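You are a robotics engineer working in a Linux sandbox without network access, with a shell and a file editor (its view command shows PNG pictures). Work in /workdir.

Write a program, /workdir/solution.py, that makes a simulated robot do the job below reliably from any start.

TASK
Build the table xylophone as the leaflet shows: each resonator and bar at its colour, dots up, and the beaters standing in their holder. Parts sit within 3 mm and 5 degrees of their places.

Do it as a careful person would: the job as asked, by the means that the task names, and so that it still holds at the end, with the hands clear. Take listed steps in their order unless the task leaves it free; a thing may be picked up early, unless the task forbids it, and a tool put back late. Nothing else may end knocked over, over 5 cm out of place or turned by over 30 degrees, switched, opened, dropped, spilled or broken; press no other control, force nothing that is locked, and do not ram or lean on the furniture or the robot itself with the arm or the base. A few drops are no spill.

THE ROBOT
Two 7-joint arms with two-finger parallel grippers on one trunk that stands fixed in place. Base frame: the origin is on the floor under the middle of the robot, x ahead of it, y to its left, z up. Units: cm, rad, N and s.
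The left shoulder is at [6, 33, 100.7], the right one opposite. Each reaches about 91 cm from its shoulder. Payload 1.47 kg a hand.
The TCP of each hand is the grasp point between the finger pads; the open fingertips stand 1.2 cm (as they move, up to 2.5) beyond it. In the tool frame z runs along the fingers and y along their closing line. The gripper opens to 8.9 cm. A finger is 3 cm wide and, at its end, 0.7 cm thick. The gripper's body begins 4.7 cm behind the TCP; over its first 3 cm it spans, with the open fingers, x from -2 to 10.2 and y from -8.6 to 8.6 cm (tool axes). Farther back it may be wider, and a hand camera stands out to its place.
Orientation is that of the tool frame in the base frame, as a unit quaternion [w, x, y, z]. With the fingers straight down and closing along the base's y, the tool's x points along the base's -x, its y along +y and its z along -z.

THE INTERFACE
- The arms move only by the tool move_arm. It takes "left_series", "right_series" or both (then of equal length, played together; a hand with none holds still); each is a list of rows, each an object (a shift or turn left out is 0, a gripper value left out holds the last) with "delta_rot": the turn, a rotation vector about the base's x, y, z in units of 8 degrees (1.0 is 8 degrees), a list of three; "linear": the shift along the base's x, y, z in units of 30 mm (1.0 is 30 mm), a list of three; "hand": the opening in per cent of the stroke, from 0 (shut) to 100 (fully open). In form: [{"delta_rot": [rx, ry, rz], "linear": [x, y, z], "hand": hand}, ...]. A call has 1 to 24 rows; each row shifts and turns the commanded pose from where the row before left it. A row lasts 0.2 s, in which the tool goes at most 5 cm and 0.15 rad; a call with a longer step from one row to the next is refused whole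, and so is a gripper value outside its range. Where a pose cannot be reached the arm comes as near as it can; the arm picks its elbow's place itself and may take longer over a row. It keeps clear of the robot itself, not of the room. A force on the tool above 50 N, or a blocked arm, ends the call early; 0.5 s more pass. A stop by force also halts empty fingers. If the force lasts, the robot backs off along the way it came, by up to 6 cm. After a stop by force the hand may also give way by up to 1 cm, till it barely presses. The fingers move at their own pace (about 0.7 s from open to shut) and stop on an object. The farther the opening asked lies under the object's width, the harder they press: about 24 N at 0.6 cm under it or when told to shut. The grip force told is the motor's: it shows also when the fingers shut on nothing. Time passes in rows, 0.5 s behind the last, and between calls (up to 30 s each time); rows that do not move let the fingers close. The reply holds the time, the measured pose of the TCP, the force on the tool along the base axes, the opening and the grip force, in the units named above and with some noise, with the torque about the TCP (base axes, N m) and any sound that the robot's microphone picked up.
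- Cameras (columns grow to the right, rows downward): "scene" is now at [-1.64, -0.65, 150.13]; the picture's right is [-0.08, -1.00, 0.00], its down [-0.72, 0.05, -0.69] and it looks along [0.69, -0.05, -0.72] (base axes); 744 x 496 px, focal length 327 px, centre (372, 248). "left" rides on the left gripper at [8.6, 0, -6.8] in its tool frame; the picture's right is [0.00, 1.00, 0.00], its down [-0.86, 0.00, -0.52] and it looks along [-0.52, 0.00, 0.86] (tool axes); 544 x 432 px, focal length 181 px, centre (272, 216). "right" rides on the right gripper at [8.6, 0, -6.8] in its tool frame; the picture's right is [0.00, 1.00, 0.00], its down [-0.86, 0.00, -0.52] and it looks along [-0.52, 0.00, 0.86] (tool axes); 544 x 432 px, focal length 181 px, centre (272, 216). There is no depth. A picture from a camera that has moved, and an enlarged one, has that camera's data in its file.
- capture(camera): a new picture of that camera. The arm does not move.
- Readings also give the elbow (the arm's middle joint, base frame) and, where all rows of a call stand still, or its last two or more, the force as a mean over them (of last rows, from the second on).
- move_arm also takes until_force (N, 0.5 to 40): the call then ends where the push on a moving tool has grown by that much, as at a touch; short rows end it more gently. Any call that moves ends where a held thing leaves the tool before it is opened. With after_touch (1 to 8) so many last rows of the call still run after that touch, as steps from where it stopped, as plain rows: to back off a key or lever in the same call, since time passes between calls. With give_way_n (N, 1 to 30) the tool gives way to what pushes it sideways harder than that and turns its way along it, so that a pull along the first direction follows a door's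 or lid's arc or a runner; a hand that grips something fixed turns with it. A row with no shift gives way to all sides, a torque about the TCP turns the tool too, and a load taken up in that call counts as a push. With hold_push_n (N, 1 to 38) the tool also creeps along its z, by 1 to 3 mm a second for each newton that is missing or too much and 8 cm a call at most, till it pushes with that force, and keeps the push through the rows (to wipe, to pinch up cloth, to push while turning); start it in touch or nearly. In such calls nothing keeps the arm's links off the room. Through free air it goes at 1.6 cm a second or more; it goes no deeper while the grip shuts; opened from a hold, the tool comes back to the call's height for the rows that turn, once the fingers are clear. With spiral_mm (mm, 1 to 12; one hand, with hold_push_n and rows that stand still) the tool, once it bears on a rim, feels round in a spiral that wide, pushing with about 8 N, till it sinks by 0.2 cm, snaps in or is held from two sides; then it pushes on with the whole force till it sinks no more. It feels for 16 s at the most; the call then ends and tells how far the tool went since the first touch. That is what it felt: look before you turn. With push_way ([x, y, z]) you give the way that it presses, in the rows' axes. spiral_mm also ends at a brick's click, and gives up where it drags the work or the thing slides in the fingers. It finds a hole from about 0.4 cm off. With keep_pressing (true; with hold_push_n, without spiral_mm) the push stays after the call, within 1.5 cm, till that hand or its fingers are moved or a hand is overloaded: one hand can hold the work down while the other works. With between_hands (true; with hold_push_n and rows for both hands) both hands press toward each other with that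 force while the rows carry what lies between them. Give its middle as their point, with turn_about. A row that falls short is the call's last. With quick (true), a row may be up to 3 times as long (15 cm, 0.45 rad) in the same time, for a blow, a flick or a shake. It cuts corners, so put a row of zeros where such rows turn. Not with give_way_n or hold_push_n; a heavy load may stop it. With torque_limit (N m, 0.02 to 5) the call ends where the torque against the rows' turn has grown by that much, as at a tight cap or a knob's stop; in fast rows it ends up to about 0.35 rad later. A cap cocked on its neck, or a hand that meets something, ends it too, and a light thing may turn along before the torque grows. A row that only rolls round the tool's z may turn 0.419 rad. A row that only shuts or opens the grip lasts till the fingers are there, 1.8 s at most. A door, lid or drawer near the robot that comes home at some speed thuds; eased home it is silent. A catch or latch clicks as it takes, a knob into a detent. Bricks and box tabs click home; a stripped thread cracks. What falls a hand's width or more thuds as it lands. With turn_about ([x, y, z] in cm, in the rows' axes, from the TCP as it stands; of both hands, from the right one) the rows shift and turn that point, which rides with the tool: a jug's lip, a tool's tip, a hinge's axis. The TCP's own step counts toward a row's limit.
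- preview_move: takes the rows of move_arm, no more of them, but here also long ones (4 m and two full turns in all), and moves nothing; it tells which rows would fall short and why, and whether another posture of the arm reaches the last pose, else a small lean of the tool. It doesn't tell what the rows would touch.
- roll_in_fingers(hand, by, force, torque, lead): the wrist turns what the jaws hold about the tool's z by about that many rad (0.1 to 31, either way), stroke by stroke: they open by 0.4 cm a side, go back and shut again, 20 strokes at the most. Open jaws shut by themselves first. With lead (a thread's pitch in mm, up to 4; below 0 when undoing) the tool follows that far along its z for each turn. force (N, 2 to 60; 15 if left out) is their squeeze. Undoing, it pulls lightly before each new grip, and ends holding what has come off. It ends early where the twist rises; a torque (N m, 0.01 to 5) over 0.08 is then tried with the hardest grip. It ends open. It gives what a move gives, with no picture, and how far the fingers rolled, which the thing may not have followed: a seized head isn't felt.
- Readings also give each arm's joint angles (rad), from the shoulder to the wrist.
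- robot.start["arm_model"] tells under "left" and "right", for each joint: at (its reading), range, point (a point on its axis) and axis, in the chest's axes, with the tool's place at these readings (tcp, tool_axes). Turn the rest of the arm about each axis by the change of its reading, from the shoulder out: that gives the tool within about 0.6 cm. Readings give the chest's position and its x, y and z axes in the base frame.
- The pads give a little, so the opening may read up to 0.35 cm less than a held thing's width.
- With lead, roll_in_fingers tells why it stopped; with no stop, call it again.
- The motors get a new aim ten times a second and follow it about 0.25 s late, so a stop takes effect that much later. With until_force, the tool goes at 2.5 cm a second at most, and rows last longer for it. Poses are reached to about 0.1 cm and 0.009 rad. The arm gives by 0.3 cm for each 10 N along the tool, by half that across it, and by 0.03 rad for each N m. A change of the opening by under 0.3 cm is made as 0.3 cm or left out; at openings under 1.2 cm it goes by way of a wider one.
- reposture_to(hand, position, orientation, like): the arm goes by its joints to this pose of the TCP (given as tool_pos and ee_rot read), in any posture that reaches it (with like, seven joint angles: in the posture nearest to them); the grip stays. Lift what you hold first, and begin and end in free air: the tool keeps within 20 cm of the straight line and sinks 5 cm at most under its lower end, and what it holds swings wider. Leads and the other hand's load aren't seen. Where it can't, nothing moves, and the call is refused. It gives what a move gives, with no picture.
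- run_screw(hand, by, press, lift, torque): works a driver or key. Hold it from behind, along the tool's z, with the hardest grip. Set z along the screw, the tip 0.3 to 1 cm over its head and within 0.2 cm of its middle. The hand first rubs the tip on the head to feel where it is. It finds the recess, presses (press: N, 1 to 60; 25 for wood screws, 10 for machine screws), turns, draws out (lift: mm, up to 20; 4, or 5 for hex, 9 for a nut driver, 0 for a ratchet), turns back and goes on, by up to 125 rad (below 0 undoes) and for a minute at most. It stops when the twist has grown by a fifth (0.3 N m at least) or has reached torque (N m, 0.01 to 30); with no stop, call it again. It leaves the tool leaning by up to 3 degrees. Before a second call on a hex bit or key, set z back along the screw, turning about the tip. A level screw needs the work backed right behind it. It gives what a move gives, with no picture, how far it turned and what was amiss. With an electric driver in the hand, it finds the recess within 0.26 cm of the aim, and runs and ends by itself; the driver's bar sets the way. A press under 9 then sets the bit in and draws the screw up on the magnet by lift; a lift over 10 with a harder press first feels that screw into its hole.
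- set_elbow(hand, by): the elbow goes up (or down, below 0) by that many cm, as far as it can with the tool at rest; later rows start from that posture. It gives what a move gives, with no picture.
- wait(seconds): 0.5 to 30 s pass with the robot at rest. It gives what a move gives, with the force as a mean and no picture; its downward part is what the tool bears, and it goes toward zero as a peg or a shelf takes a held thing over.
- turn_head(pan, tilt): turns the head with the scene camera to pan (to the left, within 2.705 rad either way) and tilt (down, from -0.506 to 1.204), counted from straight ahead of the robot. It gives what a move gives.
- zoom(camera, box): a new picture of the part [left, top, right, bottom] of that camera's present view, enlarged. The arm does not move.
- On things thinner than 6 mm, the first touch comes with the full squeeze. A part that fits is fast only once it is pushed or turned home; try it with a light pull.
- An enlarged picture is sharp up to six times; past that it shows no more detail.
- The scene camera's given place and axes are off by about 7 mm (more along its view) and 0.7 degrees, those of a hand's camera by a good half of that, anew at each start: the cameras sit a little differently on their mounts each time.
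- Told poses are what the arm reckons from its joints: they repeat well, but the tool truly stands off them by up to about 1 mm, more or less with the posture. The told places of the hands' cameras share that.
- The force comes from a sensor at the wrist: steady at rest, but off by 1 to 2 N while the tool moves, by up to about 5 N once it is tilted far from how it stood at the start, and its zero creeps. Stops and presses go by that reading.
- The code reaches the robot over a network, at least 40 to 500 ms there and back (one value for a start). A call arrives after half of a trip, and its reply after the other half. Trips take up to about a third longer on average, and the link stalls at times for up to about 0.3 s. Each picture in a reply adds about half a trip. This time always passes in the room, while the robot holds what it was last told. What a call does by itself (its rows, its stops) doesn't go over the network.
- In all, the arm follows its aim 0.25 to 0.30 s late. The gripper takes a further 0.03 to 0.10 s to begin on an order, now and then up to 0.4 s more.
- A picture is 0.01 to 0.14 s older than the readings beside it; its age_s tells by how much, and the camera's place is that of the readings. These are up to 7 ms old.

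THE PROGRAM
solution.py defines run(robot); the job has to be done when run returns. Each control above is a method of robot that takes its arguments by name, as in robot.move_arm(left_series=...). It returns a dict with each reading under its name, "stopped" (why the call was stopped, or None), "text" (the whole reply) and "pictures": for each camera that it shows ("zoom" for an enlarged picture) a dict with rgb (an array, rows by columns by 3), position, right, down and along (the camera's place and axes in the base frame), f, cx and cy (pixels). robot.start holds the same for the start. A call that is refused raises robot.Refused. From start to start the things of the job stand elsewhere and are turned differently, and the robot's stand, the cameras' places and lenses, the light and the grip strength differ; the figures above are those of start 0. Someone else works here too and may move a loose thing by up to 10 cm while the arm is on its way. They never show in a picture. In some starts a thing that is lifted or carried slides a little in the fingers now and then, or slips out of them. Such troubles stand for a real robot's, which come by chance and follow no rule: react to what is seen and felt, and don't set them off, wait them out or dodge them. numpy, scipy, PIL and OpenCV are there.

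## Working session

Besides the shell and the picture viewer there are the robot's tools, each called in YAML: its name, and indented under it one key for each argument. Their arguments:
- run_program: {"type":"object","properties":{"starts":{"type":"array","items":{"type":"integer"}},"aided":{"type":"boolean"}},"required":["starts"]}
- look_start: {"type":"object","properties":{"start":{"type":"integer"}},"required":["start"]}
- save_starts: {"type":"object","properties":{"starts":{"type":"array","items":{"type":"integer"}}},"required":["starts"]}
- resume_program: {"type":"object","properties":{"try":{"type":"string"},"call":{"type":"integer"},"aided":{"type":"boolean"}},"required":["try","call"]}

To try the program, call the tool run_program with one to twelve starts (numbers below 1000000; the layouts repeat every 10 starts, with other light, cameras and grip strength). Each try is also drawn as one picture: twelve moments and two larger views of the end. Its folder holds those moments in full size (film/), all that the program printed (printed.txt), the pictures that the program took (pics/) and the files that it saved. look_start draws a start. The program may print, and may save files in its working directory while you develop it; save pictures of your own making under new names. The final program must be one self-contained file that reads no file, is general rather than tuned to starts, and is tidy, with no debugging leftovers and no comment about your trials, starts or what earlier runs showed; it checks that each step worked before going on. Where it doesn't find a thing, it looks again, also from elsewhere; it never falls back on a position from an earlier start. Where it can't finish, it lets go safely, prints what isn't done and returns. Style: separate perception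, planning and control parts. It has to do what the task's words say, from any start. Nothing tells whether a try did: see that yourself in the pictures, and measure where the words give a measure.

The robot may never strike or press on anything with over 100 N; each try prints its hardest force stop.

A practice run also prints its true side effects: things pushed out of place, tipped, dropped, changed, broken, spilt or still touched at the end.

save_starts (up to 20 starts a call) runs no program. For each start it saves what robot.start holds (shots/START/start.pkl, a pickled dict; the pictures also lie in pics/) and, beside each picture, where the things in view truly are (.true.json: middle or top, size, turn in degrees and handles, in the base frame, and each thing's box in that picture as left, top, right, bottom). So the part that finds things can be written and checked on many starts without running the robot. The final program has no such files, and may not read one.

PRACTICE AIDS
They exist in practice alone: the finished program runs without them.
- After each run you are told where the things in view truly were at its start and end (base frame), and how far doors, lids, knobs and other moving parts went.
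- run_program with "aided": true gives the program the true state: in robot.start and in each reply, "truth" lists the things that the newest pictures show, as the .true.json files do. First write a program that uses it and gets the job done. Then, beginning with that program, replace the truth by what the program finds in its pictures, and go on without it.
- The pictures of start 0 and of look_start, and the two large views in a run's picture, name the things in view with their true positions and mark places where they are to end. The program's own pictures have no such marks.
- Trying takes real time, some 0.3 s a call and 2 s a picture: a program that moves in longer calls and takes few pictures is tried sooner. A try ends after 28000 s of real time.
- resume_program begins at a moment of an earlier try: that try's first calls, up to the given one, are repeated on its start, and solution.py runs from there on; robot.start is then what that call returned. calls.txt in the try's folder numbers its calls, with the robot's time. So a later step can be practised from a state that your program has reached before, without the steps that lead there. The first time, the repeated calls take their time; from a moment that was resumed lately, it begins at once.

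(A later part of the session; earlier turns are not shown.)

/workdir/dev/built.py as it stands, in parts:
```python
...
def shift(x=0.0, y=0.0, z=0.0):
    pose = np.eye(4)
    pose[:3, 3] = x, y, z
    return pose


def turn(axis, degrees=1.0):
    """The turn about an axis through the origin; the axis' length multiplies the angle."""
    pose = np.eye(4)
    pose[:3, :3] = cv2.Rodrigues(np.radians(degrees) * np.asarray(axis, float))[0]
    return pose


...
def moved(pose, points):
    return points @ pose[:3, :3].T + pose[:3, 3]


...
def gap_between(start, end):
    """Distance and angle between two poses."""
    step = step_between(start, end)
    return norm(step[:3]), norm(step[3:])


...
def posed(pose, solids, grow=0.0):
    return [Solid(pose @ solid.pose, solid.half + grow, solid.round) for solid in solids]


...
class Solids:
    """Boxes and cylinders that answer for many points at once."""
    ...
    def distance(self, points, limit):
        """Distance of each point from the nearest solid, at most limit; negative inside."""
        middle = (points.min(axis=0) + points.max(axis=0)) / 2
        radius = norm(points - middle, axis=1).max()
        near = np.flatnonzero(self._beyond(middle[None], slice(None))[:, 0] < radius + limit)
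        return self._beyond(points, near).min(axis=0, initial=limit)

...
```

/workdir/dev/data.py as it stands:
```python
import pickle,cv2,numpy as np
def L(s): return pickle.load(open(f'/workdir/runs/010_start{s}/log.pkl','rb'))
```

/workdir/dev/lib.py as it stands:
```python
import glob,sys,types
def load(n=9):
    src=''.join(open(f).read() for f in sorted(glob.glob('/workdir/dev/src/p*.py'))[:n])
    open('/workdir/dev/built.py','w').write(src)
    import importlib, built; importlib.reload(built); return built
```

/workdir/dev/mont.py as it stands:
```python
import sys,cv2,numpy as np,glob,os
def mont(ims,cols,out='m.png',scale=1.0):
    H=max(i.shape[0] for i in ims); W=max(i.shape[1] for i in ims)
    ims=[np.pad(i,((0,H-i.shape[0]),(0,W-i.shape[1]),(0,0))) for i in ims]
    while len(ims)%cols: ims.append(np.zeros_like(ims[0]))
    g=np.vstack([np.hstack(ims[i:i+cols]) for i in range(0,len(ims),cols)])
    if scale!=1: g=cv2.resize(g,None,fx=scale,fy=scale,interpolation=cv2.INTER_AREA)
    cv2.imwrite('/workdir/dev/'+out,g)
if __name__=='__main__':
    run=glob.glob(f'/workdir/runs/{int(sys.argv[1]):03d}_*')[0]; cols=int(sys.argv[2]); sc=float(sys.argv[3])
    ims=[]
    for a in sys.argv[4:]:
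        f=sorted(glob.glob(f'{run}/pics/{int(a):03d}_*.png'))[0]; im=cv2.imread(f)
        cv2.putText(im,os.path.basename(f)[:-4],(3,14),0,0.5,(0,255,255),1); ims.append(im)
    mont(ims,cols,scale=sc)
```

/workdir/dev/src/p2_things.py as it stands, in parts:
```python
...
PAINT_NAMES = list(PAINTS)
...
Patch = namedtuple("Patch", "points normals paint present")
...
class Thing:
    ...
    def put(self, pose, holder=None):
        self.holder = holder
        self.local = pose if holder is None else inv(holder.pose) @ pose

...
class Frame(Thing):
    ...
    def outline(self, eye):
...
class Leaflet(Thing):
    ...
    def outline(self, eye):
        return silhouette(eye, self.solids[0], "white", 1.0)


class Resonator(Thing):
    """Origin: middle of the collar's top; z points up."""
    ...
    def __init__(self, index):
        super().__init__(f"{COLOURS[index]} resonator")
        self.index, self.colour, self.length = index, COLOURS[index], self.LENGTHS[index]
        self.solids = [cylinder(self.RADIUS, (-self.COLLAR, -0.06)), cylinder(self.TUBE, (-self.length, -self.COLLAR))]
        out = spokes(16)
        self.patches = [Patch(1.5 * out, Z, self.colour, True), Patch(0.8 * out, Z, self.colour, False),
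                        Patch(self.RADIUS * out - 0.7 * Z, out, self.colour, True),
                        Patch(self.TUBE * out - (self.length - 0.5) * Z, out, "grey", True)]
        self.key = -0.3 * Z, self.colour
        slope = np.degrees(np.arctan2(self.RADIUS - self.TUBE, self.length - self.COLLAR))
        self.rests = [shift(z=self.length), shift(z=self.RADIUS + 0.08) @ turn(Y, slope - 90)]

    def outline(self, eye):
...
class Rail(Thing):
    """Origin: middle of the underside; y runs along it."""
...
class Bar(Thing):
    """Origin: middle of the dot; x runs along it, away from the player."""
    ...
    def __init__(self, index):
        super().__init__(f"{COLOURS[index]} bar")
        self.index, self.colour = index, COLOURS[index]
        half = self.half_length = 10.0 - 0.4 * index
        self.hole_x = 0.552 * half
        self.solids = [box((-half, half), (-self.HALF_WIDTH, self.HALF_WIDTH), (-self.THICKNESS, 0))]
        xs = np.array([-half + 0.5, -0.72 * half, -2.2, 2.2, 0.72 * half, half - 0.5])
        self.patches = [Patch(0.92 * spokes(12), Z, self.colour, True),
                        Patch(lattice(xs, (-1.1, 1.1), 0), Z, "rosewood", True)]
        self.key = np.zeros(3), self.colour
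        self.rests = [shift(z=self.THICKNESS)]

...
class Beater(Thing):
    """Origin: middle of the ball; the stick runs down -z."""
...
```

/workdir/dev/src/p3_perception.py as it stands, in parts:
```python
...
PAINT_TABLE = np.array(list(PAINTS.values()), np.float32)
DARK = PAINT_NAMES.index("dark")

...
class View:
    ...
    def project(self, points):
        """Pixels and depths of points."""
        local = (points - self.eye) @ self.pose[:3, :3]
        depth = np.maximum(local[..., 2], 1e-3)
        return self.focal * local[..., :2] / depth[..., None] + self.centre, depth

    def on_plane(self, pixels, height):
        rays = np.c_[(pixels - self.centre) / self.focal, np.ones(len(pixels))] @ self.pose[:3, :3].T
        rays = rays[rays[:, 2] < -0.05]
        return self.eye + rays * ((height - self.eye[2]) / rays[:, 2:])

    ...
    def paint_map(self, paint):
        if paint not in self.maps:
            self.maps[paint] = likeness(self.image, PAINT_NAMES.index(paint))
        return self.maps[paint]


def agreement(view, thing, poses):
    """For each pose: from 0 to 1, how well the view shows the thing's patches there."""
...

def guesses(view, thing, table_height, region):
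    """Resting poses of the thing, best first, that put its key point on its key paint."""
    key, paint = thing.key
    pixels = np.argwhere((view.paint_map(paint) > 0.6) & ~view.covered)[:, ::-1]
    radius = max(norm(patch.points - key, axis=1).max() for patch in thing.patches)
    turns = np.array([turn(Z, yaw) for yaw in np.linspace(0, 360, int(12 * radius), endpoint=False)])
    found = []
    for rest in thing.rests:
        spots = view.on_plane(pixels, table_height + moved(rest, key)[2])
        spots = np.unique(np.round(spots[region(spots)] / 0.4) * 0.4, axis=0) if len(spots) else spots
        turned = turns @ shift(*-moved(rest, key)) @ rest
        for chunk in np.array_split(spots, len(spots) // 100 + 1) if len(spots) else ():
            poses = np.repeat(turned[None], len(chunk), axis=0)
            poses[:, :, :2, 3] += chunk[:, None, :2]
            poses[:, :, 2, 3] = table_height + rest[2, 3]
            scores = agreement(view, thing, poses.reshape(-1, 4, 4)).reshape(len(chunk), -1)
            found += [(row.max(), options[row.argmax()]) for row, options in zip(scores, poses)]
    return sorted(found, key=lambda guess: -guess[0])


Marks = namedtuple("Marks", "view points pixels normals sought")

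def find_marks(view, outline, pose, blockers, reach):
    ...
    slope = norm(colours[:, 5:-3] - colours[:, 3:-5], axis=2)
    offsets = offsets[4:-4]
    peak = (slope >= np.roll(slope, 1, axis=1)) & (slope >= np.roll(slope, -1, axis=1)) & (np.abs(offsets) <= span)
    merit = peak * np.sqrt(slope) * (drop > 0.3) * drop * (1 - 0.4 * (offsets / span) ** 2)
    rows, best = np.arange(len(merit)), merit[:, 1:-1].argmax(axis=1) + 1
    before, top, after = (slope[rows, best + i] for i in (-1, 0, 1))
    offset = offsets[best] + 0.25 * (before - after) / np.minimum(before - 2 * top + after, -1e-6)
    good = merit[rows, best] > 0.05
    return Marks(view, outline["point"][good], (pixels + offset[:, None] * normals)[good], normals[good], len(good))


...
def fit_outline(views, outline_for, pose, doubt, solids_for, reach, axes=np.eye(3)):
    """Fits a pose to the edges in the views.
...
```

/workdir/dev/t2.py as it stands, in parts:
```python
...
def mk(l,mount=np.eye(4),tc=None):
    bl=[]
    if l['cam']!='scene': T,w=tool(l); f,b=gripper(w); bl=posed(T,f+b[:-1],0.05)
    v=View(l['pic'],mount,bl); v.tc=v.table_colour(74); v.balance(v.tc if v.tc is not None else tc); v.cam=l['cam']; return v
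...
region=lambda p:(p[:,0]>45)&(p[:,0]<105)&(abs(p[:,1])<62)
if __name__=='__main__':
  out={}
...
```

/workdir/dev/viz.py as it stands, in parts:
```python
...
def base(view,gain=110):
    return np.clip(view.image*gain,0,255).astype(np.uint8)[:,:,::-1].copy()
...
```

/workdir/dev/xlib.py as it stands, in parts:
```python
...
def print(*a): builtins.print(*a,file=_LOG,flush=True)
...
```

View /workdir/dev/m.png

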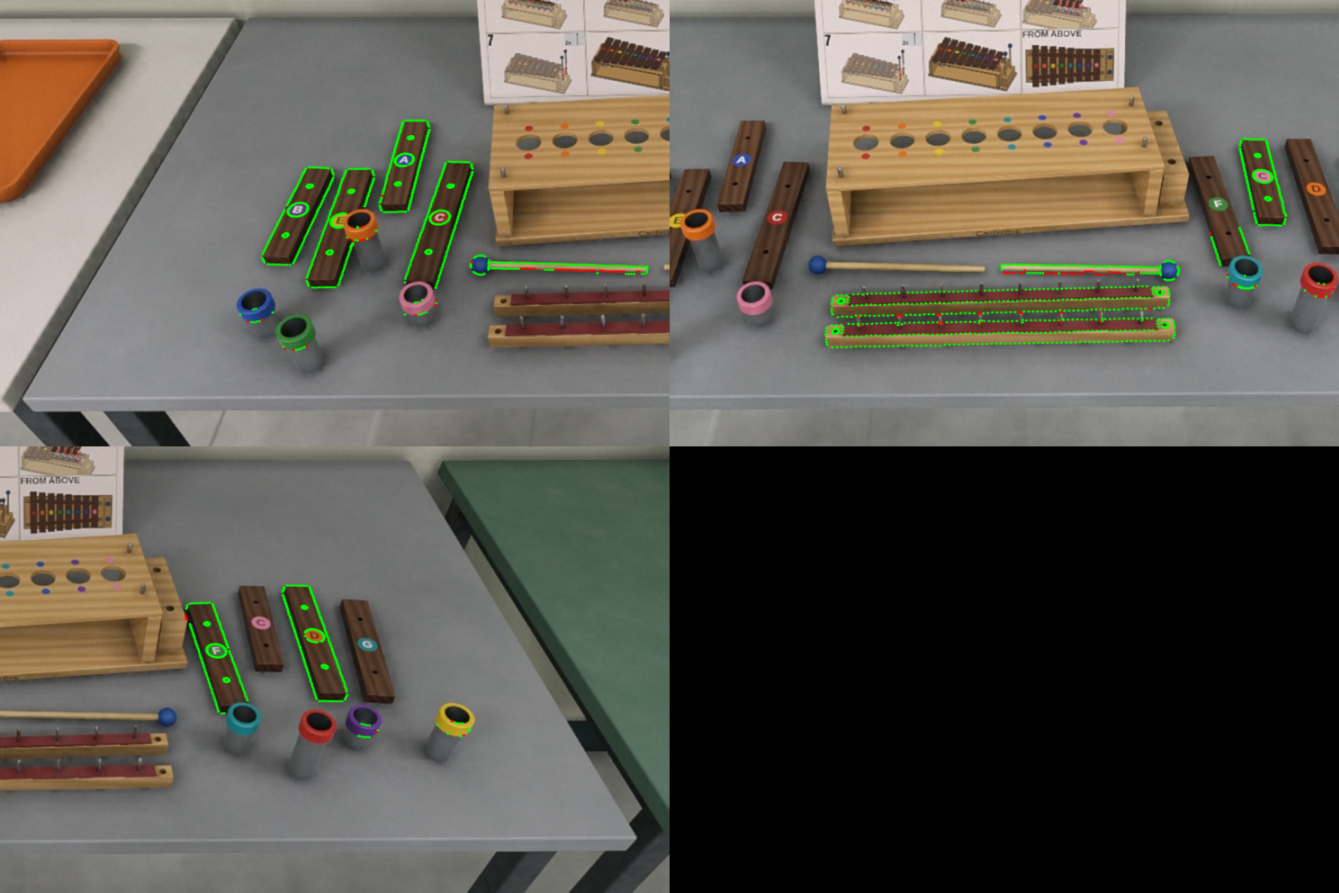

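```bash
cd /workdir/dev; python3 - <<'E'
p='src/p2_things.py'; s=open(p).read()
s=s.replace("""        self.patches = [Patch(1.5 * out, Z, self.colour, True), Patch(0.8 * out, Z, self.colour, False),
                        Patch(self.RADIUS * out - 0.7 * Z, out, self.colour, True),
                        Patch(self.TUBE * out - (self.length - 0.5) * Z, out, "grey", True)]
        self.key = -0.3 * Z, self.colour
""","""        self.patches = [Patch(1.5 * out, Z, self.colour, True), Patch(0.8 * out, Z, self.colour, False),
                        Patch(self.RADIUS * out - 0.3 * Z, out, self.colour, True),
                        Patch(self.RADIUS * out - 1.1 * Z, out, self.colour, True),
                        Patch(2.4 * out + 0.8 * Z, None, self.colour, False),
                        Patch(self.TUBE * out - (self.length - 0.5) * Z, out, "grey", True)]
        self.key = np.array([1.6, 0, -0.3]), self.colour
""")
s=s.replace("self.key = np.zeros(3), self.colour\n        self.rests = [shift(z=self.THICKNESS)]","self.key = 0.92 * Y, self.colour\n        self.rests = [shift(z=self.THICKNESS)]")
open(p,'w').write(s)
p='src/p3_perception.py'; s=open(p).read()
a=s.index("def guesses("); b=s.index("Marks = namedtuple")
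s=s[:a]+'''def guesses(view, thing, rest, height, region, count=3):
    """The best few distinct poses in which the thing rests at a height with its key on its paint."""
    key, paint = thing.key
    pixels = np.argwhere((view.paint_map(paint) > 0.6) & ~view.covered)[:, ::-1]
    spots = view.on_plane(pixels, height + moved(rest, key)[2])
    cells, hits = np.unique(np.rint(spots[region(spots)] / 0.4), axis=0, return_counts=True)
    spots = 0.4 * cells[np.argsort(-hits)[:600]]
    radius = max(norm(moved(rest, patch.points - key)[:, :2], axis=1).max() for patch in thing.patches)
    turns = np.array([turn(Z, yaw) for yaw in np.linspace(0, 360, int(12 * radius), endpoint=False)])
    turned = turns @ shift(*-moved(rest, key)) @ rest
    turned[:, 2, 3] = height + rest[2, 3]
    scored = []
    for first in range(0, len(spots), 100):
        poses = np.repeat(turned[None], len(spots[first:first + 100]), axis=0)
        poses[:, :, :2, 3] += spots[first:first + 100, None, :2]
        scores = agreement(view, thing, poses.reshape(-1, 4, 4)).reshape(len(poses), -1)
        scored += [(row.max(), options[row.argmax()]) for row, options in zip(scores, poses)]
    found = []
    for score, pose in sorted(scored, key=lambda guess: -guess[0]):
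        if score > 0.5 and len(found) < count and all(gap_between(pose, other)[0] > 1.2 for _, other in found):
            found.append((score, pose))
    return found


'''+s[b:]
s=s.replace('DARK = PAINT_NAMES.index("dark")','DARK, GREY = PAINT_NAMES.index("dark"), PAINT_NAMES.index("grey")')
s=s.replace("normals[good], len(good))","normals[good],\n                 int((good | (outline[\"paint\"] != GREY)).sum()))")
s=s.replace("        rays = rays[rays[:, 2] < -0.05]","        rays = rays[rays[:, 2] < -0.05]")
open(p,'w').write(s)
E
cat > t7.py <<'E'
from t2 import *
cal=pickle.load(open('cal.pkl','rb'))
def own(th): return lambda p,v:posed(p,th.solids,-0.04)+v.blockers
def things(): return [Resonator(k) for k in range(8)]+[Bar(k) for k in range(8)]+[Rail(0),Rail(1),Beater(0),Beater(1)]
if __name__=='__main__':
  res={}
  for s in range(10,20):
    log=L(s); V=[mk(l,cal[s]['scene']) for l in log[1:4]]; h=cal[s]['frame'][2,3]-9.44; t=time.time()
    truth={t['name'].replace(' dot',''):t for t in json.load(open(f'../shots/{s}/pics/000_scene.true.json'))['things']}
    T=things(); o=[]; fits=[]
    for i,th in enumerate(T):
        reg=region
        if th.name.endswith('2'): S=Solids(posed(T[i-1].pose,T[i-1].solids)); reg=lambda p:region(p)&(S.distance(p,5)>1.0) if len(p) else region(p)
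        C=[]
        for v in V:
          for rest in th.rests:
            for sc,p in guesses(v,th,rest,h,reg):
                f=fit_outline([v],th.outline,p,(1,1,.03,.1,.1,5),own(th),0.7); C.append((agreement(v,th,f.pose[None])[0]*f.support,f,v))
        C.sort(key=lambda c:-c[0]); q,f,v=C[0]; rival=next((c[0] for c in C if norm(c[1].pose[:3,3]-f.pose[:3,3])>1.0),0)
        th.put(f.pose); fits.append(f)
        d=f.pose[:2,3]-truth[th.name]['centre'][:2] if th.name in truth else np.zeros(2)
        o.append(f"{th.name[:3]}{th.name.split()[-1][0]} {q:.2f}/{rival:.2f} e{norm(d):.1f}")
    print(s,round(time.time()-t,1),' '.join(o) if s<12 else [x for x in o if float(x.split()[1][:4])<0.7 or float(x.split()[1][5:])>0.5 or float(x.split()[2][1:])>0.45])
    res[s]=[th.pose for th in T]
  pickle.dump(res,open('lay.pkl','wb'))
E
time python3 t7.py
cat > t8.py <<'E'
from t7 import *
ims=[]
for s in (10,12,13,16):
    log=L(s); v=mk(log[0],cal[s]['scene']); im=viz.base(v,90); u=v.project(np.array([100,0,90.]))[0].astype(int); ims.append(cv2.resize(im[u[1]-70:u[1]+60,u[0]-90:u[0]+90],None,fx=3.5,fy=3.5,interpolation=cv2.INTER_CUBIC))
    for P in ([105,0,103],[112,45,100],[100,-45,74],[110,45,74]):
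        i,_=v.cells(np.array([P],float)); print(s,P,cv2.cvtColor(v.image.reshape(-1,1,3)[i],cv2.COLOR_RGB2HSV).ravel(),end='; ')
    print(u)
mont(ims,2)
E
python3 t8.py
```

```text
10 9.3 redr 0.86/0.39 e0.2 orar 0.98/0.32 e0.1 yelr 0.98/0.33 e0.2 grer 0.75/0.46 e0.1 tear 0.74/0.33 e0.2 blur 0.76/0.36 e0.1 purr 0.93/0.23 e0.1 pinr 0.97/0.23 e0.0 redb 0.96/0.16 e0.0 orab 0.90/0.19 e0.2 yelb 0.95/0.00 e0.0 greb 0.91/0.06 e0.2 teab 1.02/0.21 e0.3 blub 1.03/0.09 e0.0 purb 1.01/0.04 e0.0 pinb 1.03/0.34 e0.0 pin1 0.81/0.80 e0.0 pin2 0.80/0.45 e0.0 bea1 0.86/0.79 e0.0 bea2 0.79/0.07 e0.0
11 9.6 redr 0.97/0.41 e0.2 orar 1.00/0.30 e0.1 yelr 0.88/0.29 e0.2 grer 0.87/0.25 e0.0 tear 0.92/0.53 e0.1 blur 0.81/0.26 e0.0 purr 0.97/0.20 e0.1 pinr 0.95/0.26 e0.0 redb 0.98/0.17 e0.1 orab 0.91/0.18 e0.1 yelb 1.03/0.00 e0.0 greb 0.99/0.07 e0.1 teab 1.02/0.05 e0.1 blub 1.03/0.12 e0.0 purb 1.01/0.00 e0.0 pinb 0.98/0.32 e0.0 pin1 0.80/0.79 e0.0 pin2 0.79/0.44 e0.0 bea1 0.91/0.83 e0.0 bea2 0.82/0.21 e0.0
12 8.8 ['pin1 0.82/0.78 e0.0', 'bea1 0.73/0.62 e0.0', 'bea2 0.62/0.01 e0.0']
13 9.5 ['grer 0.69/0.28 e0.2', 'yelb 0.69/0.06 e0.1', 'pin1 0.78/0.76 e0.0', 'bea1 0.77/0.76 e0.0']
14 9.4 ['pin1 0.76/0.70 e0.0', 'bea1 0.97/0.87 e0.0']
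15 10.5 ['pin1 0.81/0.77 e0.0', 'bea1 0.77/0.72 e0.0']
16 9.4 ['pin1 0.81/0.79 e0.0', 'bea1 0.95/0.78 e0.0']
17 11.0 ['blur 0.85/0.56 e0.1', 'pin1 0.81/0.80 e0.0', 'bea1 0.90/0.86 e0.0']
18 10.4 ['pin1 0.81/0.81 e0.0', 'bea1 0.79/0.76 e0.0']
19 9.3 ['tear 0.84/0.64 e0.1', 'pin1 0.80/0.80 e0.0', 'bea1 0.79/0.77 e0.0']
10 [105, 0, 103] [45.28  0.09  1.57]; 10 [112, 45, 100] [58.17  0.11  1.58]; 10 [100, -45, 74] [199.65   0.03   1.15]; 10 [110, 45, 74] [175.05   0.01   1.03]; [370 154]
12 [105, 0, 103] [54.05  0.11  1.36]; 12 [112, 45, 100] [52.64  0.1   1.45]; 12 [100, -45, 74] [203.17   0.02   1.18]; 12 [110, 45, 74] [97.2   0.01  0.99]; [367 142]
13 [105, 0, 103] [30.14  0.09  1.84]; 13 [112, 45, 100] [57.77  0.11  1.6 ]; 13 [100, -45, 74] [205.84   0.03   1.1 ]; 13 [110, 45, 74] [156.13   0.03   1.05]; [370 174]
16 [105, 0, 103] [55.47  0.11  1.31]; 16 [112, 45, 100] [54.73  0.11  1.47]; 16 [100, -45, 74] [219.75   0.02   1.1 ]; 16 [110, 45, 74] [59.74  0.02  0.93]; [363 155]
real	1m37.920s
user	1m37.092s
sys	0m0.979s
```

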